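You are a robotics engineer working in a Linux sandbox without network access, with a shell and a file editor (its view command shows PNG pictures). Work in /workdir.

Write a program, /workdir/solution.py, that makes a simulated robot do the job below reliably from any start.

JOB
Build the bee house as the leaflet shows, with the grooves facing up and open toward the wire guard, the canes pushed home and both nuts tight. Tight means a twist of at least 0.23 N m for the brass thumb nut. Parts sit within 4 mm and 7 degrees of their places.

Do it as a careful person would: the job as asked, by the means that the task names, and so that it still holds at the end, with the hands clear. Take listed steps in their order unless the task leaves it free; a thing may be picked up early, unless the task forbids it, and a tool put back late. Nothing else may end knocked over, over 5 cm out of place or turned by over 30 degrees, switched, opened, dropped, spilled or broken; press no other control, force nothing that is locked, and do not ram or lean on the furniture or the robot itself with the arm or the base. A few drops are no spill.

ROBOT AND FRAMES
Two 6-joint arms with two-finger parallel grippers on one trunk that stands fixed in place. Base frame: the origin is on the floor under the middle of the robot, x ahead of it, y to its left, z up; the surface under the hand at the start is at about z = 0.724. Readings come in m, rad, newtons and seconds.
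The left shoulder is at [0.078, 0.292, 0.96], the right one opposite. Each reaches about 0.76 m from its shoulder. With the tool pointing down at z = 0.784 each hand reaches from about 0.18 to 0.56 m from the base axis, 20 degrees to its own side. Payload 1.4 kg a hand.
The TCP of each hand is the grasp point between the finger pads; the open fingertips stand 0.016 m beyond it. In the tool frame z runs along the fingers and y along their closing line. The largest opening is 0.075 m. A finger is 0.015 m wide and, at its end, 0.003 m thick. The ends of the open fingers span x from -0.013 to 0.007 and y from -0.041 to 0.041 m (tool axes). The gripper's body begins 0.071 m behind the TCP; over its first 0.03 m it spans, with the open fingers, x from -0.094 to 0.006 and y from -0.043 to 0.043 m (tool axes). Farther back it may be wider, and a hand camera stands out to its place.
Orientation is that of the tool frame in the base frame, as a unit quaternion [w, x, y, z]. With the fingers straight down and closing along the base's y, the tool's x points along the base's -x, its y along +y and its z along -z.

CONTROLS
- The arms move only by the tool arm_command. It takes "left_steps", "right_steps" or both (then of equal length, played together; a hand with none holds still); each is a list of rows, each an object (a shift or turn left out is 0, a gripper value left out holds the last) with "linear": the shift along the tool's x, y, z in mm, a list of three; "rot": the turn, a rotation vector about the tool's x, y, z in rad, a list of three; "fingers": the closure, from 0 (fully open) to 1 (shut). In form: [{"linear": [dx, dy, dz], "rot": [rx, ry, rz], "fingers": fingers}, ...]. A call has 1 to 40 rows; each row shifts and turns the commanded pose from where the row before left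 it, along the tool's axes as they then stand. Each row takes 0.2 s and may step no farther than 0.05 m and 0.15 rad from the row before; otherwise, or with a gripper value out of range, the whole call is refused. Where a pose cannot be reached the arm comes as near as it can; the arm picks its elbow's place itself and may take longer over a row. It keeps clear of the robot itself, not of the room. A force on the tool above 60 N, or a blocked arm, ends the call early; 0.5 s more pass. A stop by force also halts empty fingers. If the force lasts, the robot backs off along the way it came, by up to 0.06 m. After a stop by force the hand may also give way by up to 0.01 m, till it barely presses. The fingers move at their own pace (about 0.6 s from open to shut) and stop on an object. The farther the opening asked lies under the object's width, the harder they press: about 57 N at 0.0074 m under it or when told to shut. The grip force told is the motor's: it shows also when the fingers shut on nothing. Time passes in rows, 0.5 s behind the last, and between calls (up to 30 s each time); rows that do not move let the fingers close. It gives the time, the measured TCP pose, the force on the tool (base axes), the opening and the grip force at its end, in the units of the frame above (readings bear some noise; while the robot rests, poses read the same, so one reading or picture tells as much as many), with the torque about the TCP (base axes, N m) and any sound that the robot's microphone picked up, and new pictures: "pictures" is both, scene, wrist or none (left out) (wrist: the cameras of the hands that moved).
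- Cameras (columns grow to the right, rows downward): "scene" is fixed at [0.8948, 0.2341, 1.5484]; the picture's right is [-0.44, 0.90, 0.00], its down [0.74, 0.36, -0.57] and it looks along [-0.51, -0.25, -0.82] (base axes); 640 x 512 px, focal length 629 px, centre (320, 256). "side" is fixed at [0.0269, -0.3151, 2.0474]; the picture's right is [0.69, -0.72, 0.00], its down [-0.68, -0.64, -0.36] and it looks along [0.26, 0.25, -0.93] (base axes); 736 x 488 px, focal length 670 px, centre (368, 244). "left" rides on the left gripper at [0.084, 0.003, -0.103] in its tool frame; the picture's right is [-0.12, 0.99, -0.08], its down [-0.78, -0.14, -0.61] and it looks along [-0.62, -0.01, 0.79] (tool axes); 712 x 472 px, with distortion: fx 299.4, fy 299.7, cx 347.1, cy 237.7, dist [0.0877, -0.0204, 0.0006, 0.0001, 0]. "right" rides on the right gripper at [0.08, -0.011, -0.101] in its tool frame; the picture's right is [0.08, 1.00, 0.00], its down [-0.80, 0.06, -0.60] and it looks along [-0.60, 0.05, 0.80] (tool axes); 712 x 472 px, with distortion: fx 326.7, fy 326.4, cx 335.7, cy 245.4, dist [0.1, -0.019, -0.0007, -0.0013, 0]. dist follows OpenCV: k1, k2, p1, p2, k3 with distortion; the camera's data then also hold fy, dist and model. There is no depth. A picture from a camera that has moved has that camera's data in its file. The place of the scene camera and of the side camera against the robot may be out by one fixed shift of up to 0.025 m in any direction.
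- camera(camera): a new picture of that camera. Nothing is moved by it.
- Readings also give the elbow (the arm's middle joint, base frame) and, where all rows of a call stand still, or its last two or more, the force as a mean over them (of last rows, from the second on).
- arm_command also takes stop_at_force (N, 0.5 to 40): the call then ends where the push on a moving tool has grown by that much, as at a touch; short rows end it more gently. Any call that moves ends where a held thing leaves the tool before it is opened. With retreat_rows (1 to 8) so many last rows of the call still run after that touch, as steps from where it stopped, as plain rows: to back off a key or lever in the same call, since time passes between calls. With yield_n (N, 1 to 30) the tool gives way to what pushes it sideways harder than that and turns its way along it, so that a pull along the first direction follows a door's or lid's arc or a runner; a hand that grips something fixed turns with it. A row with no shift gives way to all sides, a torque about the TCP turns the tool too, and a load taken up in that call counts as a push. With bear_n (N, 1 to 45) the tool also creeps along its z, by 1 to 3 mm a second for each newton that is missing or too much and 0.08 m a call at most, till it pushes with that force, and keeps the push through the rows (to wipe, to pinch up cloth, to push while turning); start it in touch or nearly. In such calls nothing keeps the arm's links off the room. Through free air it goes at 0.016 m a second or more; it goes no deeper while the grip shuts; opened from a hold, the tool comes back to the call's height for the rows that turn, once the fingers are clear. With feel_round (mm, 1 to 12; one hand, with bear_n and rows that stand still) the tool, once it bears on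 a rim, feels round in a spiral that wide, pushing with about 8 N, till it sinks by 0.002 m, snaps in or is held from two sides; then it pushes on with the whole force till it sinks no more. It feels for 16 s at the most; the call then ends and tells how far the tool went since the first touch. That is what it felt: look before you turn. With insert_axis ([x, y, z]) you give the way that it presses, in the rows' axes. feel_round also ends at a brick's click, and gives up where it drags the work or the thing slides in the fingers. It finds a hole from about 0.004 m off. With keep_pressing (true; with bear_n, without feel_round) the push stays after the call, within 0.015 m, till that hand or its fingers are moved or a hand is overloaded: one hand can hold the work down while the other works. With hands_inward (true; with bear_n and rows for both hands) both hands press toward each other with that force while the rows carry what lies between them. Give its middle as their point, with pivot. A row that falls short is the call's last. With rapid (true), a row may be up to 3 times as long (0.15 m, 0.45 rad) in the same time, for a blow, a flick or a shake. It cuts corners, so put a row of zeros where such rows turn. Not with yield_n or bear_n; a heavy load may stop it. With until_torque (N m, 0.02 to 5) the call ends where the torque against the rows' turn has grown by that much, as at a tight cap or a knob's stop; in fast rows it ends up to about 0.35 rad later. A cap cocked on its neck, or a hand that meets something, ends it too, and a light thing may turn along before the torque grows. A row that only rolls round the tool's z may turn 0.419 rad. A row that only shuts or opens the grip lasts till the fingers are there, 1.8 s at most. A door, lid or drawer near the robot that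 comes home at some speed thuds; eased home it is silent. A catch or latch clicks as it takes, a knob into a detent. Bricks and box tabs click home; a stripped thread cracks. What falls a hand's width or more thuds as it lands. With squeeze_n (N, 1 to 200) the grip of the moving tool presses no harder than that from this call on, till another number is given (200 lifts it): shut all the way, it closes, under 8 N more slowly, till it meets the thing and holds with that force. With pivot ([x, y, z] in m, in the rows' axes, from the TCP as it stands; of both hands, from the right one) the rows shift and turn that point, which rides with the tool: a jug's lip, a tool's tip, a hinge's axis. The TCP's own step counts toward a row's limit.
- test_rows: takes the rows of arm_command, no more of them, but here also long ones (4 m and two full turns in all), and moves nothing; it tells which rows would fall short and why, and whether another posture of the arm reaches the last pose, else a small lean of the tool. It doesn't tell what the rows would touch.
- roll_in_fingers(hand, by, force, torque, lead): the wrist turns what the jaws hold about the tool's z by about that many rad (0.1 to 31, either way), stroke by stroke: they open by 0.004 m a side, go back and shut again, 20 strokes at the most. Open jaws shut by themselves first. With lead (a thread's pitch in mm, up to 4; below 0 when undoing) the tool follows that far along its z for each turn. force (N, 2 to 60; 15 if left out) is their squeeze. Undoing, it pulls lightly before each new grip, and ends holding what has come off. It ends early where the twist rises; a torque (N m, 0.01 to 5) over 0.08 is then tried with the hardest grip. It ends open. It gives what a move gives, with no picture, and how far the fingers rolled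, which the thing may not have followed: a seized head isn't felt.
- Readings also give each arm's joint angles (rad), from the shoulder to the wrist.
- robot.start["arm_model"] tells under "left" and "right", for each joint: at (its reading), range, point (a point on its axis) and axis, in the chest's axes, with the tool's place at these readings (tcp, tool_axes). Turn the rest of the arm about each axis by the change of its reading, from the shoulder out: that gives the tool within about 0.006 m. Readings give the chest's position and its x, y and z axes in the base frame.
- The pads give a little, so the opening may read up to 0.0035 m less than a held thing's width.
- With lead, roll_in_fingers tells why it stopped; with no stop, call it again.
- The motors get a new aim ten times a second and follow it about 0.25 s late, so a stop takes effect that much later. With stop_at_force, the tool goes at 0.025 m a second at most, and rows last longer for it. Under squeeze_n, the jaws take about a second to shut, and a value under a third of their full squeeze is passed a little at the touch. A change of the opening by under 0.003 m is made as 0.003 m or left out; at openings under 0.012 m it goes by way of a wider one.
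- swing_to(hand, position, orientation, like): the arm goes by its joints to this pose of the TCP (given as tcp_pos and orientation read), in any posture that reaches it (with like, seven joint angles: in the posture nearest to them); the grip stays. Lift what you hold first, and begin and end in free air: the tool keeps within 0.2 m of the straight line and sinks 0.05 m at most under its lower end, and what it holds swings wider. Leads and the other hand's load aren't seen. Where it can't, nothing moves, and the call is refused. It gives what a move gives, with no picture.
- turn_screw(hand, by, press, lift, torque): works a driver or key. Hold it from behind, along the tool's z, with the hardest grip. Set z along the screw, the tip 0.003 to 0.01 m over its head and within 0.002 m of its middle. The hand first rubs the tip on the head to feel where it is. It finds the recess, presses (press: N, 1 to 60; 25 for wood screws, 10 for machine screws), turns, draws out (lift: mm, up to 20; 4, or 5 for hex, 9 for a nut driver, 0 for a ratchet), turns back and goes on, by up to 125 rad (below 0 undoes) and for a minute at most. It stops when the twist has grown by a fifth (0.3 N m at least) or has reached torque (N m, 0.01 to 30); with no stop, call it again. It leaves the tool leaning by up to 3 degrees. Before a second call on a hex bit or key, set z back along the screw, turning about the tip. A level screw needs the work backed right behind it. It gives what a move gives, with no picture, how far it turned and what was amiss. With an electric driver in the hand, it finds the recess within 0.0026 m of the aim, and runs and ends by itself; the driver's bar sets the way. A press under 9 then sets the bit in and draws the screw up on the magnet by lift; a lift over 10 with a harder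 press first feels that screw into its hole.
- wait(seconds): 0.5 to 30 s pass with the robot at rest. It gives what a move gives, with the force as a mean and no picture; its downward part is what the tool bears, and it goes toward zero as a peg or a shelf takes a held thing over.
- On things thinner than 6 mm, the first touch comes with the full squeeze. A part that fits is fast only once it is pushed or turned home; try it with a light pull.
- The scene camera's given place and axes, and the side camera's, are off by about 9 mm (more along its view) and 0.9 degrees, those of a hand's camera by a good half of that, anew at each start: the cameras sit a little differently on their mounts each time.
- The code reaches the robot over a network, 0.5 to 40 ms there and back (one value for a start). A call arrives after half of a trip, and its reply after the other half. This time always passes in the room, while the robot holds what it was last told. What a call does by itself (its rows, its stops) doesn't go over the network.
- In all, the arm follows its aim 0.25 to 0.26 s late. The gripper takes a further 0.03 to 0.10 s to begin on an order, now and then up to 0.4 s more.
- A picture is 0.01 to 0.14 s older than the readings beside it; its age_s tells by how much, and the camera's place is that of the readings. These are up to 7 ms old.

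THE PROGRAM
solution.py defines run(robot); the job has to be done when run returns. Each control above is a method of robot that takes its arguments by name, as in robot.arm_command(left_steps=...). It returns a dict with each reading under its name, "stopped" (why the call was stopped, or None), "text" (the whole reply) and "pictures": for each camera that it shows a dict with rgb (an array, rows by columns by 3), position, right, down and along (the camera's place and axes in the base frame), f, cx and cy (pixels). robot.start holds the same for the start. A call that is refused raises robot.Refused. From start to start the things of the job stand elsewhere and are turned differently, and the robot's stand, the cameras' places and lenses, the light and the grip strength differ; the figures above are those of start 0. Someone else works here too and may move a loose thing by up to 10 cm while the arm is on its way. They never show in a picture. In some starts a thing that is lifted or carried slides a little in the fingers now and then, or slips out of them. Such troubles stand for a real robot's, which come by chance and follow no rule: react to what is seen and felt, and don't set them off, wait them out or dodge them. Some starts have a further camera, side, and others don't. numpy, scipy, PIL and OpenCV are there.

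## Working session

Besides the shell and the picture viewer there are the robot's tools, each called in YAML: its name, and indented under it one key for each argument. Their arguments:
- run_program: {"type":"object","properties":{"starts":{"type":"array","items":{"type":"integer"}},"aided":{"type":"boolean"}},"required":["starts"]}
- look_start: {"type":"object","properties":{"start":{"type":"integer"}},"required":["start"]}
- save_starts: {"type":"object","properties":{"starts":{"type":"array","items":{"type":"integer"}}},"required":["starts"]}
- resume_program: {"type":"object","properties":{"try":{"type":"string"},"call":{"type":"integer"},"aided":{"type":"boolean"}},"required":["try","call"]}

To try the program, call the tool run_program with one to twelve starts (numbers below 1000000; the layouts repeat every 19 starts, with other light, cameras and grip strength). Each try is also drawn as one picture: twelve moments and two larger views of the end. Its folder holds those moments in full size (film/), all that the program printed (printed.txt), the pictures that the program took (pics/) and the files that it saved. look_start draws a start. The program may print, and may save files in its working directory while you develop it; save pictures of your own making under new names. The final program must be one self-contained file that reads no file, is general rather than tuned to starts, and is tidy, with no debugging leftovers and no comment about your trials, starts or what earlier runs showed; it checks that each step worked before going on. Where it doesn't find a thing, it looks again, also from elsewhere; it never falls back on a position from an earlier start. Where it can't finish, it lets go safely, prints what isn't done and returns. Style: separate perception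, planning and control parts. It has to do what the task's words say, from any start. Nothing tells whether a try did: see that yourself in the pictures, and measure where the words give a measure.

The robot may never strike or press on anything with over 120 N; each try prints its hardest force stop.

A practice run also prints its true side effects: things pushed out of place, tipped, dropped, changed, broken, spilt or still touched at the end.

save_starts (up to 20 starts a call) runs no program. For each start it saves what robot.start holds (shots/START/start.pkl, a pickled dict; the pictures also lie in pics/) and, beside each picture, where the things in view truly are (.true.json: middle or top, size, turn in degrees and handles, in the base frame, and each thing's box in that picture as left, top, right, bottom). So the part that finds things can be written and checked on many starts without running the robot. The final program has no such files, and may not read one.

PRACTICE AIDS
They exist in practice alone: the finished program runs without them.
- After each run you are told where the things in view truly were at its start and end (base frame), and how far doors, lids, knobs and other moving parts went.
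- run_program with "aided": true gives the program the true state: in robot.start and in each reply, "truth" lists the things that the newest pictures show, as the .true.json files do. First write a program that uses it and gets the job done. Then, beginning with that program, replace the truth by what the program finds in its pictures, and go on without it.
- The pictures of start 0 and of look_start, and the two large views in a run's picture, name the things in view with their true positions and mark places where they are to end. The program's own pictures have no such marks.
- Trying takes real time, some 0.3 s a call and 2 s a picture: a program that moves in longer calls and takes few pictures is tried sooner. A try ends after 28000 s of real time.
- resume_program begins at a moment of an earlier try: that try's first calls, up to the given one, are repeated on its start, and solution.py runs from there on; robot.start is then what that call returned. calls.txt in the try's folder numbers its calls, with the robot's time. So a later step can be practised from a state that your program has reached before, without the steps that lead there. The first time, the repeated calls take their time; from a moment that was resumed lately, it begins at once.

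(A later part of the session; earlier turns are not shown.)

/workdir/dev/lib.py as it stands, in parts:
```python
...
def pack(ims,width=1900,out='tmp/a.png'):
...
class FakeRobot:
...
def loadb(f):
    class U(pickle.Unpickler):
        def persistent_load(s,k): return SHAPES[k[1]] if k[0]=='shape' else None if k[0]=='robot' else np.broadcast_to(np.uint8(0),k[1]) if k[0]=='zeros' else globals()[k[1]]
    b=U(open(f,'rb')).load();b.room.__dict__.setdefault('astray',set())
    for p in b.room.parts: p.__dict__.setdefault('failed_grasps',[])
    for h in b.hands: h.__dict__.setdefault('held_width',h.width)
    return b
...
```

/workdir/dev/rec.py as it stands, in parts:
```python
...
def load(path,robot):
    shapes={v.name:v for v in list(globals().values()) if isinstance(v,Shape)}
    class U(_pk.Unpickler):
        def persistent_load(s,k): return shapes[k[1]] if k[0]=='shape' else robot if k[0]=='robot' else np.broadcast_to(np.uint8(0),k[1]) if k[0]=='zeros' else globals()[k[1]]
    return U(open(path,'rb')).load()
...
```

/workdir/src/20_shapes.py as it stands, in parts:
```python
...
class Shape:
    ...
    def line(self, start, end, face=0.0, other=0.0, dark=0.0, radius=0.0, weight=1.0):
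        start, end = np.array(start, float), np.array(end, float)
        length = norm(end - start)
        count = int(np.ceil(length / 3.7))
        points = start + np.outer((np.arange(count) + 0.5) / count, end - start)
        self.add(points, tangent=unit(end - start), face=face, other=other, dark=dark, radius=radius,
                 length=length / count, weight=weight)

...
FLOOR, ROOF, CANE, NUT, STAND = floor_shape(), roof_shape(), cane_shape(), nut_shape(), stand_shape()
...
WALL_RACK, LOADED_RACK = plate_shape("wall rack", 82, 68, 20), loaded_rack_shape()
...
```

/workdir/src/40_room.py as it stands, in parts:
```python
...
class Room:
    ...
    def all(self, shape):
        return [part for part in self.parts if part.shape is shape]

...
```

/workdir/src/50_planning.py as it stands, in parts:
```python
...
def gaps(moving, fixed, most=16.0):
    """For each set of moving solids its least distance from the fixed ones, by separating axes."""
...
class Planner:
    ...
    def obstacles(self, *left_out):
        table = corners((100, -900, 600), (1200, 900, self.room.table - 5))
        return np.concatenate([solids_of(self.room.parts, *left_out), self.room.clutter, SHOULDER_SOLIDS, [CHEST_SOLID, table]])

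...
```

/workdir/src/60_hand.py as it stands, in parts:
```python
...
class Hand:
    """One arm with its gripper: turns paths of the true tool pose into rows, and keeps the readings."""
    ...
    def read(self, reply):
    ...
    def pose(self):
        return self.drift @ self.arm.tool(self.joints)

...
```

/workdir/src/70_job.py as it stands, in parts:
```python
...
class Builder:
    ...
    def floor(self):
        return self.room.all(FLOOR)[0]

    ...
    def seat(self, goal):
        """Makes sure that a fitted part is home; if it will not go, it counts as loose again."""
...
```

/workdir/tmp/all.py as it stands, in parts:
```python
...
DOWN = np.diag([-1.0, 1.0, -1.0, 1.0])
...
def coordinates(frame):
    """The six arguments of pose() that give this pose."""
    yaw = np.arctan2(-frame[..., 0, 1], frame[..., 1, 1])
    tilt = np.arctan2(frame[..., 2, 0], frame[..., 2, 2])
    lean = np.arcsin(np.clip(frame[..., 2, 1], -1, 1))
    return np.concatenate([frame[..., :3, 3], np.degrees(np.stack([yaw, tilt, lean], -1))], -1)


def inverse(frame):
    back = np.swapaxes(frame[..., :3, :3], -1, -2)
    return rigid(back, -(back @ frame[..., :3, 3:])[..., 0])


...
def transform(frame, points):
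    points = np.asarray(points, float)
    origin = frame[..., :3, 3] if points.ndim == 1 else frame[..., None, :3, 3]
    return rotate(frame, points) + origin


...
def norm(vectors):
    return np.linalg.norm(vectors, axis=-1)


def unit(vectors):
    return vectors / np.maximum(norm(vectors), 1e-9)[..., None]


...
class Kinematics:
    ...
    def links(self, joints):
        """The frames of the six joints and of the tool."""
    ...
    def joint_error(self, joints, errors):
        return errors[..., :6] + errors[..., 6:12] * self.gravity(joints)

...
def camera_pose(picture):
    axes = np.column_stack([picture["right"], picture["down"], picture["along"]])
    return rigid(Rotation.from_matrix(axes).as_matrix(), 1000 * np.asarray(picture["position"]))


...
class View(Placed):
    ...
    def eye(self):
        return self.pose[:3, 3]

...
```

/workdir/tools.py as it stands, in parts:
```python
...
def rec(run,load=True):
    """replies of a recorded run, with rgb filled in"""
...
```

run_program:
  starts: [61,62,65,67]

```text
start 61: the program ran to its end; ended at 1328 s after 480 calls; force stops 0; side effects: none; picture: runs/050_start61/film.png
truly, at the start (base frame, m): bee house floor middle [0.515, -0.153, 0.785], turned 69.0 degrees; pale nest tray middle [0.278, -0.396, 0.73], turned 12.0 degrees; pale nest tray middle [0.332, -0.164, 0.73], turned 64.0 degrees; pale nest tray middle [0.407, 0.264, 0.73], turned 124.0 degrees; dark nest tray middle [0.342, -0.08, 0.73], turned 90.0 degrees; dark nest tray middle [0.225, -0.514, 0.73], turned 1.0 degrees; dark nest tray middle [0.311, -0.271, 0.73], turned -76.0 degrees; cane block middle [0.384, 0.022, 0.734], turned 79.0 degrees; cane block middle [0.384, 0.117, 0.734],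 turned 78.0 degrees; bamboo cane middle [0.614, 0.233, 0.734], turned -103.0 degrees; bamboo cane middle [0.588, 0.208, 0.734], turned -103.0 degrees; bamboo cane middle [0.6, 0.171, 0.734], turned -103.0 degrees; bamboo cane middle [0.597, 0.139, 0.734], turned -104.0 degrees; short wall middle [0.484, -0.301, 0.773], turned -13.0 degrees; long wall middle [0.465, -0.382, 0.773], turned -13.0 degrees; short wall middle [0.471, -0.355, 0.773], turned -13.0 degrees
truly, at the end (base frame, m): bee house floor middle [0.362, -0.041, 0.785], turned -95.0 degrees; pale nest tray middle [0.367, -0.007, 0.772], turned -95.0 degrees; pale nest tray middle [0.367, -0.007, 0.756], turned -94.0 degrees; pale nest tray middle [0.367, -0.007, 0.788], turned -95.0 degrees; dark nest tray middle [0.363, -0.075, 0.756], turned -95.0 degrees; dark nest tray middle [0.363, -0.075, 0.772], turned -95.0 degrees; dark nest tray middle [0.362, -0.075, 0.788], turned -94.0 degrees; cane block middle [0.368, -0.007, 0.808], turned -93.0 degrees; cane block middle [0.362, -0.075, 0.808], turned -94.0 degrees; bamboo cane middle [0.362, -0.018, 0.808], turned -93.0 degrees; bamboo cane middle [0.363, 0.006, 0.808], turned -93.0 degrees; bamboo cane middle [0.355, -0.063, 0.808], turned -94.0 degrees; bamboo cane middle [0.354, -0.087, 0.808], turned -94.0 degrees; short wall middle [0.365, -0.041, 0.779], turned -5.0 degrees; long wall middle [0.423, -0.046, 0.779], turned 86.0 degrees; short wall middle [0.36, -0.11, 0.779], turned -4.0 degrees
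The bee house is built and both nuts are tight.
real 2649 in calls 2461 calls 481

start 62: the program ran to its end; ended at 526 s after 178 calls; force stops 0; side effects: none; picture: runs/050_start62/film.png
truly, at the start (base frame, m): bee house floor middle [0.431, -0.012, 0.778], turned 13.0 degrees; pale nest tray middle [0.282, -0.048, 0.723], turned 114.0 degrees; pale nest tray middle [0.241, -0.338, 0.723], turned 0.0 degrees; pale nest tray middle [0.225, 0.132, 0.723], turned -87.0 degrees; dark nest tray middle [0.229, 0.346, 0.723], turned -41.0 degrees; dark nest tray middle [0.261, -0.166, 0.723], turned 89.0 degrees; dark nest tray middle [0.384, -0.275, 0.723], turned -83.0 degrees; cane block middle [0.265, 0.062, 0.727], turned -95.0 degrees; cane block middle [0.228, 0.206, 0.727], turned -71.0 degrees; bamboo cane middle [0.414, 0.436, 0.727], turned -86.0 degrees; bamboo cane middle [0.416, 0.406, 0.727], turned -86.0 degrees; bamboo cane middle [0.425, 0.372, 0.727], turned -86.0 degrees; bamboo cane middle [0.421, 0.34, 0.727], turned -86.0 degrees; short wall middle [0.449, -0.112, 0.766], turned 4.0 degrees; long wall middle [0.451, -0.14, 0.766], turned 4.0 degrees; short wall middle [0.453, -0.168, 0.766], turned 4.0 degrees
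truly, at the end (base frame, m): bee house floor middle [0.431, -0.013, 0.778], turned 13.0 degrees; pale nest tray middle [0.397, -0.018, 0.765], turned 13.0 degrees; pale nest tray middle [0.396, -0.017, 0.749], turned 13.0 degrees; pale nest tray middle [0.397, -0.017, 0.781], turned 13.0 degrees; dark nest tray middle [0.464, -0.002, 0.781], turned 13.0 degrees; dark nest tray middle [0.463, -0.001, 0.749], turned 13.0 degrees; dark nest tray middle [0.464, -0.002, 0.765], turned 13.0 degrees; cane block middle [0.397, -0.017, 0.801], turned 13.0 degrees; cane block middle [0.464, -0.001, 0.801], turned 13.0 degrees; bamboo cane middle [0.414, 0.436, 0.727], turned -86.0 degrees; bamboo cane middle [0.416, 0.406, 0.727], turned -86.0 degrees; bamboo cane middle [0.425, 0.372, 0.727], turned -86.0 degrees; bamboo cane middle [0.421, 0.34, 0.727], turned -86.0 degrees; short wall middle [0.449, -0.112, 0.766], turned 4.0 degrees; long wall middle [0.451, -0.14, 0.766], turned 4.0 degrees; short wall middle [0.453, -0.168, 0.766], turned 4.0 degrees
Stopped because the grasp of the nut failed. Not done: fitting a cane, fitting a short wall, fitting a long wall, fitting a wire guard, fitting a roof, fitting a nut, tightening the nuts.
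real 642 in calls 461 calls 179

start 65: the program ran to its end; ended at 796 s after 112 calls; force stops 0; side effects: piston leaflet was pushed out of place; picture: runs/050_start65/film.png
truly, at the start (base frame, m): bee house floor middle [0.52, -0.135, 0.79], turned -90.0 degrees; pale nest tray middle [0.402, 0.123, 0.735], turned 85.0 degrees; pale nest tray middle [0.294, -0.341, 0.735], turned 90.0 degrees; pale nest tray middle [0.247, -0.445, 0.735], turned 137.0 degrees; dark nest tray middle [0.31, -0.068, 0.735], turned -178.0 degrees; dark nest tray middle [0.402, -0.052, 0.735], turned -175.0 degrees; dark nest tray middle [0.303, -0.245, 0.735], turned 94.0 degrees; cane block middle [0.343, 0.048, 0.739], turned -96.0 degrees; cane block middle [0.479, 0.25, 0.739], turned 140.0 degrees; bamboo cane middle [0.603, 0.284, 0.739], turned -100.0 degrees; bamboo cane middle [0.599, 0.253, 0.739], turned -100.0 degrees; bamboo cane middle [0.591, 0.221, 0.739], turned -100.0 degrees; bamboo cane middle [0.586, 0.189, 0.739], turned -100.0 degrees; short wall middle [0.502, -0.256, 0.778], turned -10.0 degrees; long wall middle [0.497, -0.284, 0.778], turned -10.0 degrees; short wall middle [0.493, -0.312, 0.778], turned -10.0 degrees
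truly, at the end (base frame, m): bee house floor middle [0.52, -0.135, 0.79], turned -90.0 degrees; pale nest tray middle [0.402, 0.123, 0.735], turned 85.0 degrees; pale nest tray middle [0.294, -0.341, 0.735], turned 90.0 degrees; pale nest tray middle [0.247, -0.445, 0.735], turned 137.0 degrees; dark nest tray middle [0.31, -0.068, 0.735], turned -178.0 degrees; dark nest tray middle [0.402, -0.052, 0.735], turned -175.0 degrees; dark nest tray middle [0.303, -0.245, 0.735], turned 94.0 degrees; cane block middle [0.343, 0.048, 0.739], turned -96.0 degrees; cane block middle [0.479, 0.25, 0.739], turned 140.0 degrees; bamboo cane middle [0.603, 0.284, 0.739], turned -100.0 degrees; bamboo cane middle [0.599, 0.253, 0.739], turned -100.0 degrees; bamboo cane middle [0.591, 0.221, 0.739], turned -100.0 degrees; bamboo cane middle [0.586, 0.189, 0.739], turned -100.0 degrees; short wall middle [0.502, -0.256, 0.778], turned -10.0 degrees; long wall middle [0.497, -0.284, 0.778], turned -10.0 degrees; short wall middle [0.493, -0.312, 0.778], turned -10.0 degrees
Stopped because no free way for the left hand. Not done: fitting a pale tray, fitting a dark tray, fitting a cane block, fitting a cane, fitting a short wall, fitting a long wall, fitting a wire guard, fitting a roof, fitting a nut, tightening the nuts.
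real 929 in calls 464 calls 113

start 67: the program ran to its end; ended at 1428 s after 502 calls; force stops 0; side effects: none; picture: runs/050_start67/film.png
truly, at the start (base frame, m): bee house floor middle [0.406, -0.04, 0.781], turned -87.0 degrees; pale nest tray middle [0.319, -0.33, 0.726], turned -87.0 degrees; pale nest tray middle [0.262, -0.236, 0.726], turned -81.0 degrees; pale nest tray middle [0.206, 0.086, 0.726], turned -88.0 degrees; dark nest tray middle [0.26, 0.164, 0.726], turned -75.0 degrees; dark nest tray middle [0.278, -0.486, 0.726], turned -153.0 degrees; dark nest tray middle [0.259, 0.244, 0.726], turned -85.0 degrees; cane block middle [0.241, -0.018, 0.73], turned -57.0 degrees; cane block middle [0.265, -0.119, 0.73], turned -31.0 degrees; bamboo cane middle [0.393, 0.375, 0.73], turned -83.0 degrees; bamboo cane middle [0.396, 0.345, 0.73], turned -83.0 degrees; bamboo cane middle [0.4, 0.312, 0.73], turned -83.0 degrees; bamboo cane middle [0.411, 0.281, 0.73], turned -85.0 degrees; short wall middle [0.451, -0.171, 0.769], turned 7.0 degrees; long wall middle [0.454, -0.199, 0.769], turned 7.0 degrees; short wall middle [0.457, -0.226, 0.769], turned 7.0 degrees
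truly, at the end (base frame, m): bee house floor middle [0.387, -0.041, 0.781], turned -97.0 degrees; pale nest tray middle [0.394, -0.007, 0.752], turned -97.0 degrees; pale nest tray middle [0.395, -0.008, 0.768], turned -97.0 degrees; pale nest tray middle [0.395, -0.007, 0.784], turned -98.0 degrees; dark nest tray middle [0.386, -0.076, 0.784], turned -97.0 degrees; dark nest tray middle [0.386, -0.076, 0.752], turned -98.0 degrees; dark nest tray middle [0.386, -0.076, 0.768], turned -97.0 degrees; cane block middle [0.395, -0.007, 0.804], turned -97.0 degrees; cane block middle [0.386, -0.076, 0.804], turned -97.0 degrees; bamboo cane middle [0.388, -0.019, 0.804], turned -97.0 degrees; bamboo cane middle [0.391, 0.006, 0.804], turned -96.0 degrees; bamboo cane middle [0.381, -0.063, 0.804], turned -97.0 degrees; bamboo cane middle [0.378, -0.087, 0.804], turned -97.0 degrees; short wall middle [0.382, -0.11, 0.775], turned -7.0 degrees; long wall middle [0.448, -0.049, 0.775], turned 83.0 degrees; short wall middle [0.399, 0.027, 0.775], turned -7.0 degrees
The bee house is built and both nuts are tight.
real 2552 in calls 2323 calls 503
```

```bash
cd /workdir; ./sm 050
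```

```text
050_start61 | 8:PTr f1 f1 | 20:DTr f1 f1 | 32:PTr f2 f1 | 48:DTr f1 f1 | 60:PTr f1 f1 | 73:DTr(9) | 81:DTr f1 f1 | 93:CBr f1 f1 | 105:CBr f1 f1 | 117:drag | 125:drag | 133:Cl f1 P | 148:Cl f1 P | 163:Cl f1 P | 178:Cl(5) f1 P | 193:drag | 201:SWr f1 | 212:SWr f1 | 223:SWr f1 | 234:WGr f1 | 245:LWr(5) f1 | 256:Rr f1 | 270:Nl f7 | 307:Nl(21) | 315:Nr f1 386:N9=0.10 395:N1=0.50 447:N8=-0.01 462:N1=0.19 468:N1=0.41 476:N1=0.46
050_start62 | 8:PTr f1 f1 | 20:DTr f1 f1 | 32:PTr f1 f1 | 44:DTr f1 f1 | 56:DTl(10) | 64:DTl f1 f1 | 79:PTl(10) | 87:PTl f1 f1 | 100:CBr f1 f1 | 113:CBl(9) 
   !!116 the bores of the cane block are not to be seen | 116:CBl(10) | 124:CBl f1 f1 
   !!142 the grasp of the nut failed 
   !!147 the grasp of the nut failed 
   !!152 the grasp of the nut failed 
   !!157 the grasp of the nut failed 
   !!162 the grasp of the nut failed 
   !!167 the grasp of the nut failed 
   !!172 the grasp of the nut failed 
   !!177 the grasp of the nut failed
050_start65 
   !!30 no cane block is to be seen 
   !!48 no cane block is to be seen 
   !!55 the left hand was held up 
   !!58 no free way for the left hand 
   !!93 no nut is to be seen 
   !!96 no free way for the left hand 
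   !!104 the left hand was held up 
   !!111 no free way for the left hand
050_start67 | 8:DTr f1 f1 | 20:PTr f1 f1 | 32:DTl(9) | 40:DTl f1 f1 | 53:PTr(9) | 62:PTr f1 f1 | 74:DTl(9) | 83:DTl f1 f1 | 95:PTr(11) | 104:PTr f1 f1 | 116:CBr f1 f1 | 128:CBl(8) | 137:CBr f1 f1 | 150:drag | 157:Cl f7 P | 203:Cl f1 P | 218:Cl f1 P | 233:Cl f1 P | 248:drag | 256:SWr f1 | 267:SWr f1 | 278:SWr f1 | 289:WGr f1 | 300:LWr(5) f1 | 311:Rl(9) f1 | 326:Nl f1 | 340:Nl(14) | 348:Nr f1 419:N9=0.08 427:N1=0.44 484:N9=0.18 490:N1=0.38 498:N1=0.48
```

```bash
cd /workdir && ls runs/050_start61/film | tail -4; cat > tmp/end.py <<'EOF'
exec(open('dev/lib.py').read())
ims=[]
for d in sorted(glob.glob(f'runs/{sys.argv[1]}*')):
    f=sorted(glob.glob(d+'/k*.jpg'))[-1];im=cv2.imread(d+'/film.png');h=im.shape[0]
    ims.append(im[int(h*.55):])
pack(ims,1900)
EOF
./tr 050_start65 | grep -v -E "worth|trim" | head -48 | cut -c1-150; ./tr 050_start62 | grep -v -E "worth" | awk '$1>=137 && $1<=147' | cut -c1-170
```

```text
08_866s.png
09_1021s.png
10_1196s.png
11_1328s.png
8 detect floor 1 [0.89]
8 detect loaded wall rack 1 [0.79]
8 detect leaflet stand 1 [0.81]
8 detect roof 1 [0.88]
8 detect pale tray 2 [0.92 0.91]
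8 detect cane block 0 []
8 detect dark tray 2 [0.95 0.92]
8 detect cane 4 [0.77 0.76 0.76 0.62 0.62]
8 detect nut 0 []
8 mesh [0.45 0.65]
9     look l [1.5 1.1 0.20] flor:0.91/452 roof:0.88/275 daay:0.88/104 cane:0.79/41 cane:0.70/42
10     look r [1.5 -0.66 0.32] flor:0.87/465 daay:0.96/333 loll:0.82/111 shll:0.83/93 wack:0.83/77
10 detect fallen pale tray 43.54 [403.9 -51.2 728.9 -85.5 -0.09 -13.7] 728.83
11     look l [1.0 0.70 0.26] flor:0.90/453 roof:0.88/273 paay:0.47/103 daay:0.89/106 cane:0.76/41
12     look r [1.4 -0.50 0.24] flor:0.87/464 daay:0.96/333 paay:0.83/215 loll:0.82/111 shll:0.83/93
12 detect fallen cane block 25.29 [344.2 46.9 732.6 -5.6 -0.83 0.75] 728.83
13     look l [0.89 0.61 0.27] flor:0.90/453 roof:0.88/273 paay:0.46/103 daay:0.89/106 cane:0.76/41
14     look r [1.2 -0.56 0.42] flor:0.87/464 daay:0.96/333 paay:0.83/215 loll:0.81/111 cack:0.87/95
15     look l [-0.41 -0.76 -0.11] roof:0.91/345 cane:0.62/39 cane:0.73/37 cane:0.56/41 cane:0.47/41
15 detect cane block 0 []
16     look r [-0.21 -0.27 0.64] flor:0.88/619 paay:0.56/243 loll:0.82/146 shll:0.81/121 roof:0.85/168
16 detect cane block 0 []
17     look r [-0.03 0.21 0.68] daay:0.88/143 roof:0.81/230 paay:0.51/136 cack:0.89/96 flor:0.85/47
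17 detect cane block 0 []
18     look r [-1.4 0.77 1.2] daay:0.84/343 paay:0.36/234 cack:0.84/61 flor:0.81/27 roof:0.75/18
18 detect cane block 0 []
19     look l [-0.55 -0.59 0.18] roof:0.87/351 flor:0.86/336 cane:0.78/73 cane:0.82/35 wack:0.69/44
19 detect cane block 0 []
20     look r [0.89 3.8 0.32] paay:0.43/187 flor:0.88/552 roof:0.84/196 shll:0.65/39 cack:0.77/31
20 detect cane block 0 []
21     look r [-0.30 0.12 -0.01] flor:0.88/655 wird:0.81/194 loll:0.85/131 shll:0.82/112 shll:0.84/110
21 detect cane block 0 []
22     look r [0.83 2.2 0.03] paay:0.55/125 daay:0.87/331 paay:0.85/241 daay:0.65/172 wird:0.70/100
22 detect cane block 0 []
23     look l [0.06 1.4 -0.27] roof:0.75/108 cane:0.74/61 cane:0.85/60 cane:0.88/57 cane:0.87/50
23 detect cane block 0 []
24     look r [0.43 -0.01 0.01] wird:0.83/101 loll:0.87/57 shll:0.83/47 shll:0.88/48 shll:0.83/37
24 detect cane block 0 []
26     look l [-0.00 -0.00 -0.00]
26 detect cane block 0 []
27     look r [0.59 1.6 0.34] wird:0.81/168 shll:0.83/123 shll:0.91/94 wack:0.87/64 loll:0.84/37
27 detect cane block 0 []
28     look l [-0.23 -0.07 -0.14] lend:0.66/57
28 detect cane block 0 []
29     look r [-0.21 1.0 -0.15] paay:0.93/243
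29 detect cane block 0 []
30     look r [0.58 -0.44 0.40] wird:0.86/95 shll:0.84/64 shll:0.82/48 loll:0.87/54 wack:0.90/26
30 detect cane block 0 []
137     look l [0.17 0.70 -0.53] *flor:0.87/214 *cack:0.87/128 cack:0.84/125 loll:0.87/96 shll:0.85/68
137    placed 0.87 [0.25 -0.51 0.16 -0.13 -0.12 0.18]
137 clearing 0 0.02
137 clearing 78 7.06
138     trim l [-0.97 -1.3 0.19] [0.16 0.26 -0.04]
138     look l [-0.14 0.07 -0.09] *nuut:0.86/38
139    at grip [13.8 0.44 -17.8]
140    width 0.00
142 SETBACK the grasp of the nut failed
142 clearing 0 0.02
142 clearing 71 17.06
143     trim l [-0.17 0.11 0.09] [0.08 0.11 -0.18]
143     look l [-0.26 -0.09 -0.13] *nuut:0.87/38
144    at grip [13.1 -0.83 -16.8]
145    width 0.00
147 SETBACK the grasp of the nut failed
147 clearing 0 0.02
147 clearing 18 27.05
```

View /workdir/runs/050_start61/film.png

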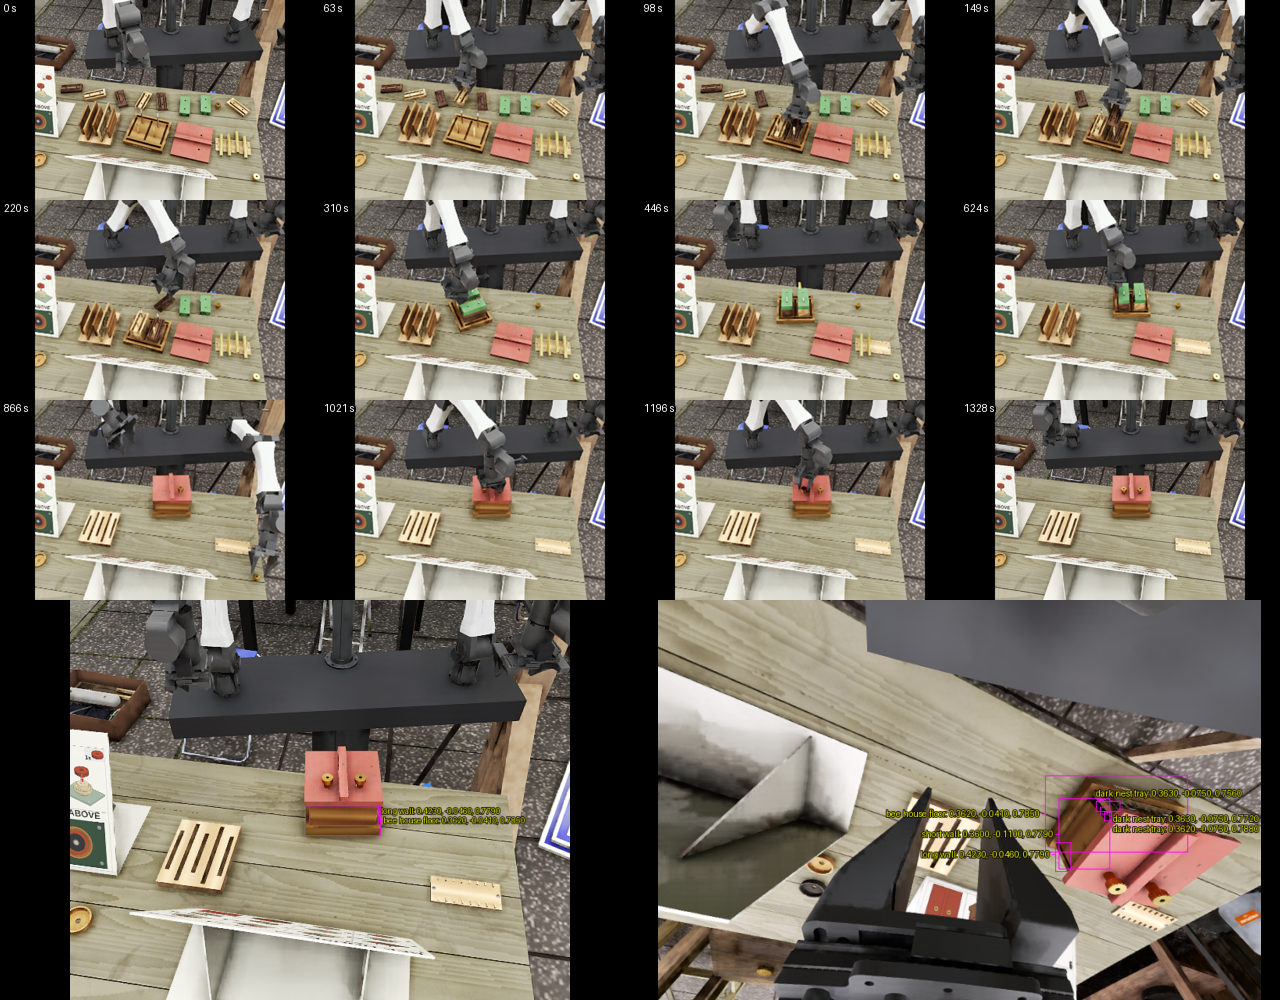

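```bash
cd /workdir && cat tmp/c.py; ./py tmp/c.py 050_start65 1 8 | cut -c1-330; ./py tmp/c.py 050_start62 138 139 j | cut -c1-400; cat > tmp/sv.py <<'EOF'
exec(open('dev/lib.py').read())
d='runs/'+sys.argv[1];ims=[]
for s in ('left','right'):
    for n in range(9):
        f=f'{d}/k{n:04d}_{s}.jpg';im=cv2.resize(cv2.imread(f)[::-1,::-1],None,fx=.42,fy=.42,interpolation=cv2.INTER_AREA);cv2.putText(im,f'{s[0]}{n}',(3,15),0,.5,(0,255,255),1);ims.append(im)
pack(ims,1850)
EOF
./py tmp/sv.py 050_start65
```

```text
import sys,glob,os,tools,numpy as np
d=os.path.basename(sorted(glob.glob(f'/workdir/runs/{sys.argv[1]}*'))[-1]);L=tools.rec(d,False)
for i in range(int(sys.argv[2]),int(sys.argv[3])+1):
    n,kw,r=L[i];s=[k[:-6] for k in kw if k.endswith('_steps')]
    if not s: print(i,n);continue
    s=s[0];print(i,s[0],len(kw[s+'_steps']),r['clock'],(np.array(r[s+'_tcp_pos'])*1000).round(1).tolist(),r[s+'_force'],r[s+'_wrist_torque'],r[s+'_width'],r[s+'_joint angles'] if len(sys.argv)>4 else '',[l[:200] for l in r['text'].split('\n') if not l.startswith(('left_','left joints','right joints','right_','chest','clock'))])
1 l 12 3.0 [288.3, 130.8, 928.3] [-0.3, 0.8, 0.8] [0.01, 0.02, 0.0] 0.0749  []
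2 l 13 6.1 [398.2, 151.0, 926.9] [-0.8, 0.7, -0.6] [-0.03, 0.0, -0.02] 0.0749  []
3 l 9 8.5 [286.8, 329.5, 929.9] [0.0, 0.0, -0.1] [0.0, 0.03, -0.01] 0.0749  []
4 l 16 12.2 [299.3, 250.1, 928.6] [1.2, -0.6, 0.0] [-0.02, 0.01, 0.03] 0.0749  []
5 l 15 15.8 [439.0, 340.6, 927.8] [-1.1, 0.3, -0.5] [-0.03, 0.0, 0.04] 0.0749  []
6 l 14 19.1 [399.8, 330.7, 919.2] [0.7, -0.7, -0.3] [0.04, 0.0, 0.04] 0.0749  []
7 l 13 22.3 [301.1, 360.3, 930.1] [0.3, -0.6, -0.2] [0.02, -0.01, -0.01] 0.0749  []
8 l 11 25.1 [499.7, 299.6, 927.6] [-1.3, 0.7, -0.4] [0.0, 0.0, 0.0] 0.0749  []
138 l 25 400.4 [181.2, 53.8, 789.4] [0.2, 0.3, -0.2] [0.0, 0.03, 0.02] 0.0402 [0.777, 0.796, 0.0, 1.801, 1.009, 1.157, 0.634] []
139 l 6 402.2 [181.2, 55.2, 769.9] [-3.9, 4.5, 6.7] [0.14, 0.19, 0.01] 0.0402 [0.773, 0.855, 0.0, 1.794, 0.967, 1.159, 0.63] ['the left forearm leant on something, up to 21 N']
```

View /workdir/tmp/a.png

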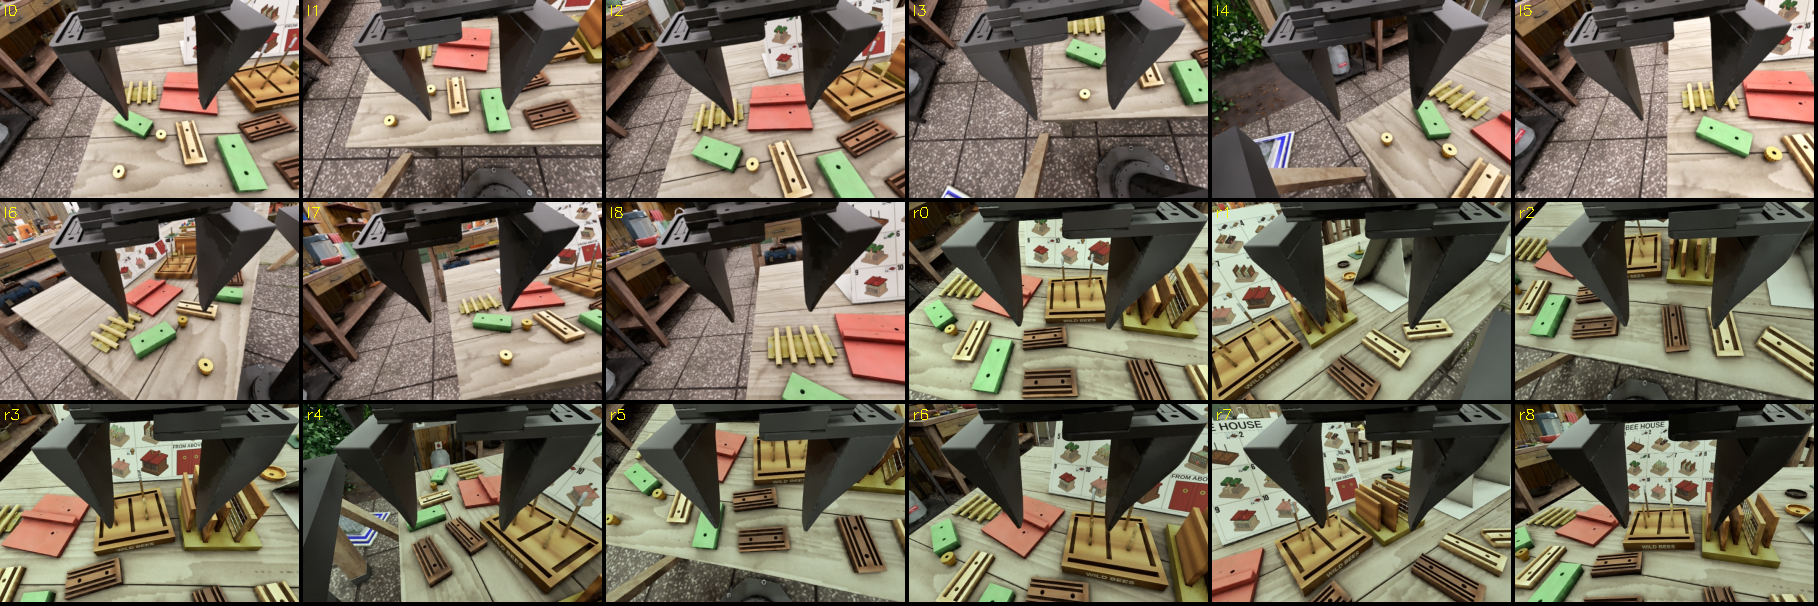

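```bash
cd /workdir && cat > tmp/n1.py <<'EOF'
exec(open('dev/lib.py').read())
b=loadb('runs/050_start65/state8.pkl');print(coordinates(b.room.all(STAND)[0].pose))
for s in range(19):
    b=loadb(f'tmp/b{s}.pkl');S=b.room.all(STAND);r=b.room.all(WALL_RACK)[0];print(s,coordinates(S[0].pose)[[0,1,3]].round() if S else None,coordinates(r.pose)[[0,1,3]].round(),end='; ')
print()
b=loadb('runs/050_start62/state142.pkl');h=b.hands[0];L=tools.rec('050_start62',False)
for n in (139,144,149,154,159):
    h=b.hands[0] if 'left_steps' in L[n][1] else b.hands[1];h.read(L[n][2]);h.drift=np.eye(4);S=h.solids;ob=b.planner.obstacles(*b.room.all(NUT));g=np.array([gaps(S[:,None],x[None],60.) for x in ob]);print(h.side,g.min(0).round(),[ob[i].mean(0).round().tolist() for i in g.argmin(0)[-4:]],L[n][2]['text'].split('\n')[0][:80],coordinates(h.pose@DOWN).round())
import collections
C=collections.Counter()
for d in sorted(glob.glob('runs/04[3-9]*')+glob.glob('runs/050*')):
    for i,(n,kw,r) in enumerate(tools.rec(os.path.basename(d),False)):
        for l in r.get('text','').split('\n'):
            if 'leant' in l: print(d[5:],i,l[:70],end='; ')
EOF
./py tmp/n1.py
```

```text
[415.23 300.01 726.25 -10.48   0.08  -0.08]
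0 [ 432. -500.   -4.] [ 474. -259.  176.]; 1 [ 403. -452.  -13.] [ 484. -221.  167.]; 2 [ 530. -418.    5.] [ 533. -172.    5.]; 3 [ 426. -460.   -0.] [ 452. -216.   -0.]; 4 [ 404. -588.  -13.] [ 485. -357.  167.]; 5 [ 453. -411.    5.] [ 458. -166.    5.]; 6 [ 571. -384.    9.] [ 556. -139.    9.]; 7 [ 482. -403.    7.] [ 475. -157.    7.]; 8 [ 424. -546.  -11.] [ 493. -312.  169.]; 9 [ 381. -563.   -3.] [ 420. -321.  177.]; 10 [ 456. -470.    7.] [ 451. -225.    7.]; 11 [ 411. -554.   -2.] [ 444. -311.  178.]; 12 [ 506. -440.   -4.] [ 546. -198.  176.]; 13 [ 465. -464.    2.] [ 482. -219.    2.]; 14 [ 441. -441.    1.] [ 461. -196.    1.]; 15 [ 375. -557.   -7.] [ 430. -319.  173.]; 16 [ 387. -532.   -0.] [ 414. -289.   -0.]; 17 [ 380. -477.   -8.] [ 439. -239.  172.]; 18 [ 502. -452.    3.] [ 514. -208.    3.]; 
left [24. 24. 41. 45. 24. 24. 41. 42. 41. 43. 42. 43. 60. 27.] [[398.0, -15.0, 803.0], [33.0, 0.0, 828.0], [433.0, -9.0, 730.0], [398.0, -15.0, 803.0]] clock: 402.2 [188.  57. 771.   0. -36.   0.]
left [25. 24. 41. 43. 25. 24. 41. 42. 41. 41. 42. 42. 60. 27.] [[398.0, -15.0, 803.0], [33.0, 0.0, 828.0], [433.0, -9.0, 730.0], [398.0, -15.0, 803.0]] clock: 418.8 [188.  56. 770.  -0. -35.   0.]
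left [23. 25. 41. 44. 24. 25. 41. 43. 42. 43. 42. 44. 60. 27.] [[398.0, -15.0, 803.0], [33.0, 0.0, 828.0], [433.0, -9.0, 730.0], [398.0, -15.0, 803.0]] clock: 435.5 [188.  57. 771.  -0. -35.   1.]
left [24. 25. 42. 45. 24. 25. 42. 42. 41. 43. 42. 43. 60. 27.] [[398.0, -15.0, 803.0], [33.0, 0.0, 828.0], [433.0, -9.0, 730.0], [398.0, -15.0, 803.0]] clock: 452.6 [189.  57. 771.   0. -35.   1.]
left [25. 25. 43. 45. 25. 25. 42. 41. 40. 43. 41. 43. 60. 27.] [[398.0, -15.0, 803.0], [33.0, 0.0, 828.0], [433.0, -9.0, 730.0], [398.0, -15.0, 803.0]] clock: 469.2 [190.  58. 770.   0. -35.   0.]
044_start11 136 the right forearm leant on something, up to 5 N; 044_start11 140 the right forearm leant on something, up to 5 N; 044_start11 148 the right forearm leant on something, up to 5 N; 044_start11 149 the right forearm leant on something, up to 11 N; 044_start11 150 the right forearm leant on something, up to 20 N; 044_start11 151 the right forearm leant on something, up to 10 N; 044_start11 152 the right forearm leant on something, up to 9 N; 044_start11 157 the right forearm leant on something, up to 17 N; 044_start11 158 the right forearm leant on something, up to 17 N; 044_start5 54 the left forearm leant on something, up to 5 N; 050_start62 139 the left forearm leant on something, up to 21 N; 050_start62 140 the left forearm leant on something, up to 21 N; 050_start62 141 the left forearm leant on something, up to 20 N; 050_start62 144 the left forearm leant on something, up to 21 N; 050_start62 145 the left forearm leant on something, up to 21 N; 050_start62 146 the left forearm leant on something, up to 19 N; 050_start62 149 the left forearm leant on something, up to 21 N; 050_start62 150 the left forearm leant on something, up to 21 N; 050_start62 151 the left forearm leant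 on something, up to 19 N; 050_start62 154 the left forearm leant on something, up to 21 N; 050_start62 155 the left forearm leant on something, up to 20 N; 050_start62 156 the left forearm leant on something, up to 20 N; 050_start62 159 the left forearm leant on something, up to 22 N; 050_start62 160 the left forearm leant on something, up to 22 N; 050_start62 161 the left forearm leant on something, up to 21 N; 050_start62 164 the left forearm leant on something, up to 19 N; 050_start62 165 the left forearm leant on something, up to 20 N; 050_start62 166 the left forearm leant on something, up to 18 N; 050_start62 169 the left forearm leant on something, up to 18 N; 050_start62 170 the left forearm leant on something, up to 18 N; 050_start62 171 the left forearm leant on something, up to 17 N; 050_start62 174 the left forearm leant on something, up to 20 N; 050_start62 175 the left forearm leant on something, up to 20 N; 050_start62 176 the left forearm leant on something, up to 20 N; 
```

```bash
cd /workdir && cat > tmp/n1.py <<'EOF'
exec(open('dev/lib.py').read())
for run,st,ns in (('050_start62',142,(139,174)),('044_start11',None,(136,150,157)),('044_start5',None,(54,))):
  sts=sorted(int(p.split('state')[1][:-4]) for p in glob.glob(f'runs/{run}/state*.pkl'));L=tools.rec(run,False)
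  for n in ns:
    b=loadb(f'runs/{run}/state{max(s for s in sts if s<=n)}.pkl')
    h=b.hands[0] if 'left_steps' in L[n][1] else b.hands[1];h.read(L[n][2]);h.drift=np.eye(4);a=h.arm
    K=[a.seat(a.errors)@k for k in a.links(h.joints+a.joint_error(h.joints,a.errors))]
    P=transform(b.floor.pose,[[25,34.5,126],[25,-34.5,126],[-50,57,98],[50,57,98],[-50,-57,98],[50,-57,98]])
    print(run,n,L[n][2]['clock'],h.force,h.joints,coordinates(h.pose@DOWN).round())
    for k in (2,3,4,6): Q=transform(inverse(K[k]),P);print('  link',k,K[k][:3,3].round(),Q[np.argsort(norm(P-K[4][:3,3]))[:3]].round().tolist())
EOF
./py tmp/n1.py; ls runs/050_start62/film
```

```text
050_start62 139 402.2 [-3.9  4.5  6.7] [0.77 0.85 1.79 0.97 1.16 0.63] [188.  57. 771.   0. -36.   0.]
  link 2 [ 221.  147. 1133.] [[368.0, 10.0, 13.0], [359.0, 16.0, 55.0], [377.0, 74.0, 88.0]]
  link 3 [345.  32. 946.] [[108.0, 10.0, 76.0], [68.0, 16.0, 92.0], [51.0, 74.0, 125.0]]
  link 4 [321.  57. 880.] [[27.0, 23.0, 76.0], [-12.0, 12.0, 92.0], [-51.0, 58.0, 125.0]]
  link 6 [188.  57. 771.] [[-118.0, -28.0, -140.0], [-124.0, -47.0, -179.0], [-179.0, -31.0, -218.0]]
050_start62 174 518.2 [-4.   3.3  4.8] [0.78 0.86 1.79 0.96 1.16 0.63] [188.  57. 770.  -0. -35.   0.]
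  link 2 [ 221.  147. 1133.] [[368.0, 11.0, 12.0], [359.0, 17.0, 55.0], [377.0, 75.0, 87.0]]
  link 3 [344.  31. 946.] [[108.0, 11.0, 75.0], [68.0, 17.0, 92.0], [51.0, 75.0, 125.0]]
  link 4 [320.  55. 880.] [[27.0, 24.0, 75.0], [-12.0, 13.0, 92.0], [-51.0, 60.0, 125.0]]
  link 6 [188.  57. 770.] [[-118.0, -27.0, -140.0], [-125.0, -46.0, -179.0], [-179.0, -29.0, -217.0]]
044_start11 136 404.2 [0.  1.6 0.6] [ 1.17  0.77  1.68  0.    1.24 -0.34] [ 230. -186.  782.  -96.   40.    0.]
  link 2 [ 139.  111. 1149.] [[479.0, 109.0, 60.0], [413.0, 157.0, -20.0], [465.0, 187.0, 85.0]]
  link 3 [220. -74. 998.] [[233.0, 109.0, 14.0], [173.0, 157.0, -70.0], [218.0, 187.0, 38.0]]
  link 4 [ 237. -114.  939.] [[116.0, 154.0, 14.0], [44.0, 180.0, -70.0], [77.0, 223.0, 38.0]]
  link 6 [ 230. -186.  782.] [[3.0, 147.0, -50.0], [91.0, 138.0, -123.0], [8.0, 221.0, -89.0]]
044_start11 150 435.2 [-13.3   1.2  10.1] [-0.07  0.93  1.63  1.52  1.28 -0.18] [ 260. -276.  848.  -12.  -55.   13.]
  link 2 [ 289. -315. 1119.] [[295.0, 151.0, -99.0], [351.0, 154.0, -16.0], [314.0, 176.0, -22.0]]
  link 3 [ 476. -325.  949.] [[160.0, 151.0, 46.0], [79.0, 154.0, 104.0], [83.0, 176.0, 67.0]]
  link 4 [ 415. -322.  906.] [[120.0, 126.0, 46.0], [41.0, 149.0, 104.0], [51.0, 169.0, 67.0]]
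  link 6 [ 260. -276.  848.] [[-102.0, 121.0, -47.0], [-162.0, 138.0, -125.0], [-126.0, 162.0, -115.0]]
044_start11 157 456.0 [-0.8 -1.5  6.8] [-0.1   0.8   1.96  1.47  1.   -0.5 ] [ 202. -245.  876.  -21.  -62.   34.]
  link 2 [ 267. -320. 1144.] [[339.0, 161.0, -34.0], [342.0, 188.0, 45.0], [378.0, 167.0, 58.0]]
  link 3 [ 416. -333.  941.] [[100.0, 161.0, 87.0], [22.0, 188.0, 95.0], [11.0, 167.0, 132.0]]
  link 4 [ 350. -327.  908.] [[103.0, 126.0, 87.0], [49.0, 189.0, 95.0], [29.0, 176.0, 132.0]]
  link 6 [ 202. -245.  876.] [[-174.0, 81.0, -63.0], [-206.0, 136.0, -117.0], [-235.0, 109.0, -137.0]]
044_start5 54 156.1 [-1.5  1.7  5.7] [0.85 0.92 1.46 0.72 1.73 1.28] [344. -32. 737.  27.   9.   1.]
  link 2 [ 217.  130. 1118.] [[344.0, 46.0, -41.0], [401.0, -9.0, -19.0], [341.0, 38.0, -84.0]]
  link 3 [361. -26. 982.] [[141.0, 46.0, -8.0], [169.0, -9.0, 47.0], [168.0, 38.0, -41.0]]
  link 4 [362. -27. 908.] [[72.0, 37.0, -8.0], [93.0, -23.0, 47.0], [98.0, 25.0, -41.0]]
  link 6 [344. -32. 737.] [[-77.0, 17.0, -94.0], [-34.0, -51.0, -74.0], [-57.0, 46.0, -68.0]]
00_0s.png
01_19s.png
02_75s.png
03_96s.png
04_124s.png
05_161s.png
06_196s.png
07_248s.png
08_293s.png
09_345s.png
10_434s.png
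11_526s.png
```

```bash
cd /workdir && cat > tmp/n1.py <<'EOF'
exec(open('dev/lib.py').read())
ims=[]
for run,f,st in (('050_start62','10_434s',142),('050_start62','11_526s',177),('050_start62','00_0s',8)):
    L=tools.rec(run,False);t=float(f[3:-1]);n=min(range(len(L)),key=lambda i:abs(L[i][2].get('clock',-99)-t));b=loadb(f'runs/{run}/state{st}.pkl');C=L[0][2]['pictures']['scene'];im=cv2.imread(f'runs/{run}/film/{f}.png');k=im.shape[1]/640*4;print(n,L[n][2]['clock'],im.shape)
    im=cv2.resize(im,None,fx=4,fy=4,interpolation=cv2.INTER_CUBIC);im=(255*(im/255.)**.6).astype(np.uint8);T=inverse(camera_pose(C))
    def pr(P): l=transform(T,P);return (l[...,:2]/l[...,2:]*C['f']+[C['cx'],C['cy']])*k
    for h in b.hands[:2 if st!=142 else 1]:
        h.read([r for _,_,r in L[:n+1] if h.side+'_tcp_pos' in r][-1]);h.drift=np.eye(4);S=pr(h.solids);raw=im.copy()
        for j in (0,4,8,10,13):
            for a,c in itertools.combinations(range(8),2):
                if bin(a^c).count('1')==1: cv2.line(raw,tuple(S[j,a].astype(int)),tuple(S[j,c].astype(int)),(0,0,255) if j==13 else (0,255,0),1,cv2.LINE_AA)
        ims.append(cv2.getRectSubPix(raw,(600,700),tuple(map(float,S[10].mean(0)))))
pack(ims[:3],1900)
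EOF
./py tmp/n1.py
```

```text
148 433.7 (400, 640, 3)Traceback (most recent call last):
  File "/workdir/tmp/n1.py", line 4, in <module>
    L=tools.rec(run,False);t=float(f[3:-1]);n=min(range(len(L)),key=lambda i:abs(L[i][2].get('clock',-99)-t));b=loadb(f'runs/{run}/state{st}.pkl');C=L[0][2]['pictures']['scene'];im=cv2.imread(f'runs/{run}/film/{f}.png');k=im.shape[1]/640*4;print(n,L[n][2]['clock'],im.shape)
                                                                                                                ~~~~~^^^^^^^^^^^^^^^^^^^^^^^^^^^^^
  File "<string>", line 112, in loadb
FileNotFoundError: [Errno 2] No such file or directory: 'runs/050_start62/state177.pkl'
```

View /workdir/tmp/a.png

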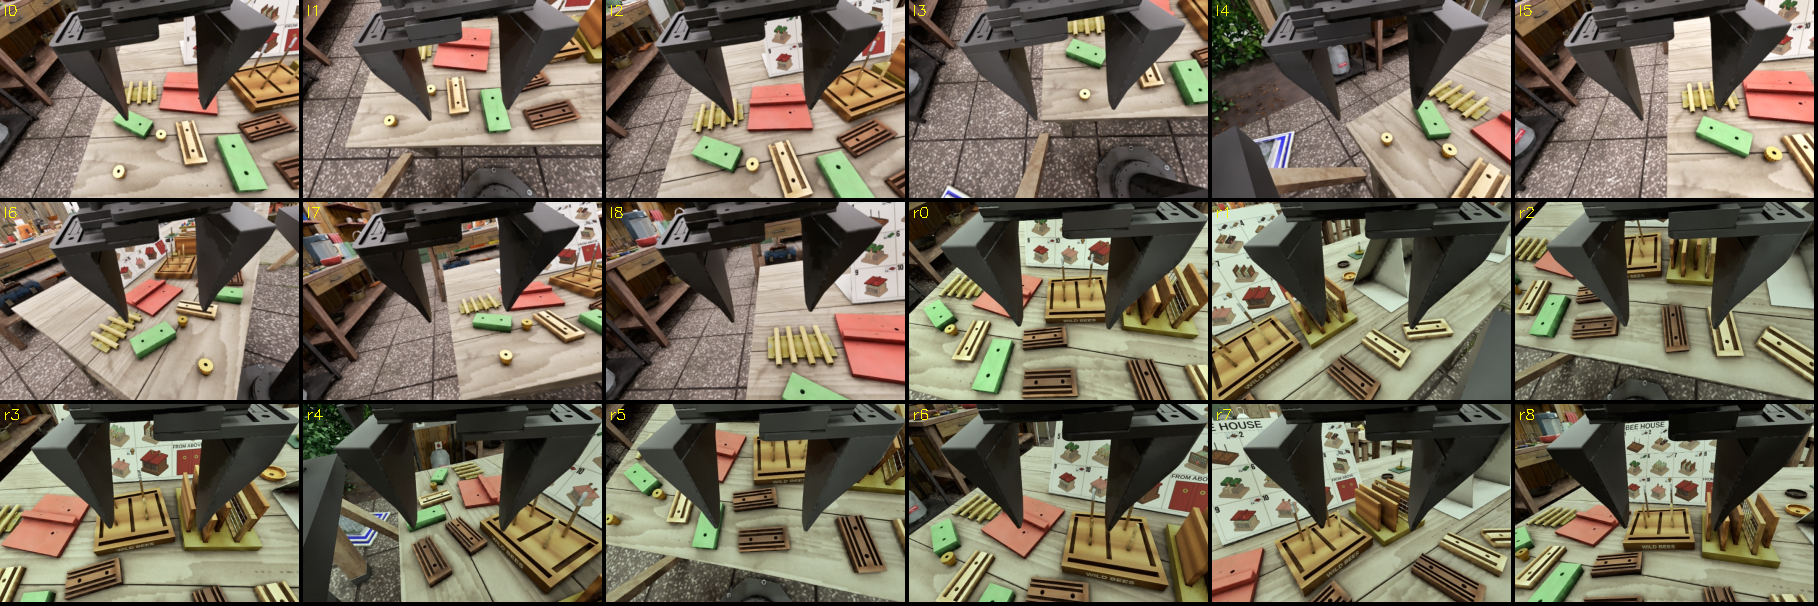

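```bash
cd /workdir && cat > tmp/n1.py <<'EOF'
exec(open('dev/lib.py').read())
ims=[cv2.resize(cv2.imread('runs/050_start62/film/10_434s.png')[40:290,220:470],None,fx=2,fy=2,interpolation=cv2.INTER_CUBIC)];O=[]
for s in range(39):
    st=pickle.load(open(f'shots/{s}/start.pkl','rb'))
    for cam in ('scene','side'):
      if cam not in st['pictures']: continue
      C=st['pictures'][cam];T=inverse(camera_pose(C))
      for side in ('left','right'):
        h=Hand(FakeRobot(st),side);K=h.arm.links(h.joints)[3];d=unit(transform(inverse(K),camera_pose(C)[:3,3])-74*X);l=transform(T,h.solids);S=(l[...,:2]/l[...,2:]*C['f']+[C['cx'],C['cy']])
        if (S[13]>10).all() and (S[13]<np.array(C['rgb'].shape[1::-1])-10).all(): O.append((abs(d[1]),s,cam,side,S,C,C['f']/l[13,:,2].mean()))
O.sort(key=lambda o:-o[0])
for d,s,cam,side,S,C,sc in O[:5]:
    k=1.6/sc;im=cv2.resize(np.asarray(C['rgb'],np.uint8)[...,::-1],None,fx=k,fy=k,interpolation=cv2.INTER_CUBIC);im=(255*(im/255.)**.6).astype(np.uint8);S=S*k;print(d,s,cam,side)
    for j in (8,10,13):
        for a,c in itertools.combinations(range(8),2):
            if bin(a^c).count('1')==1: cv2.line(im,tuple(S[j,a].astype(int)),tuple(S[j,c].astype(int)),(0,0,255) if j==13 else (0,255,0),1,cv2.LINE_AA)
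    ims.append(cv2.getRectSubPix(im,(500,500),tuple(map(float,S[10].mean(0)))))
pack(ims,1600)
EOF
./py tmp/n1.py
```

```text
0.7985976734911371 9 side left
0.7893070954875688 34 scene left
0.7467510561548677 38 side right
0.700853811623006 19 scene right
0.637934812846649 38 side left
```

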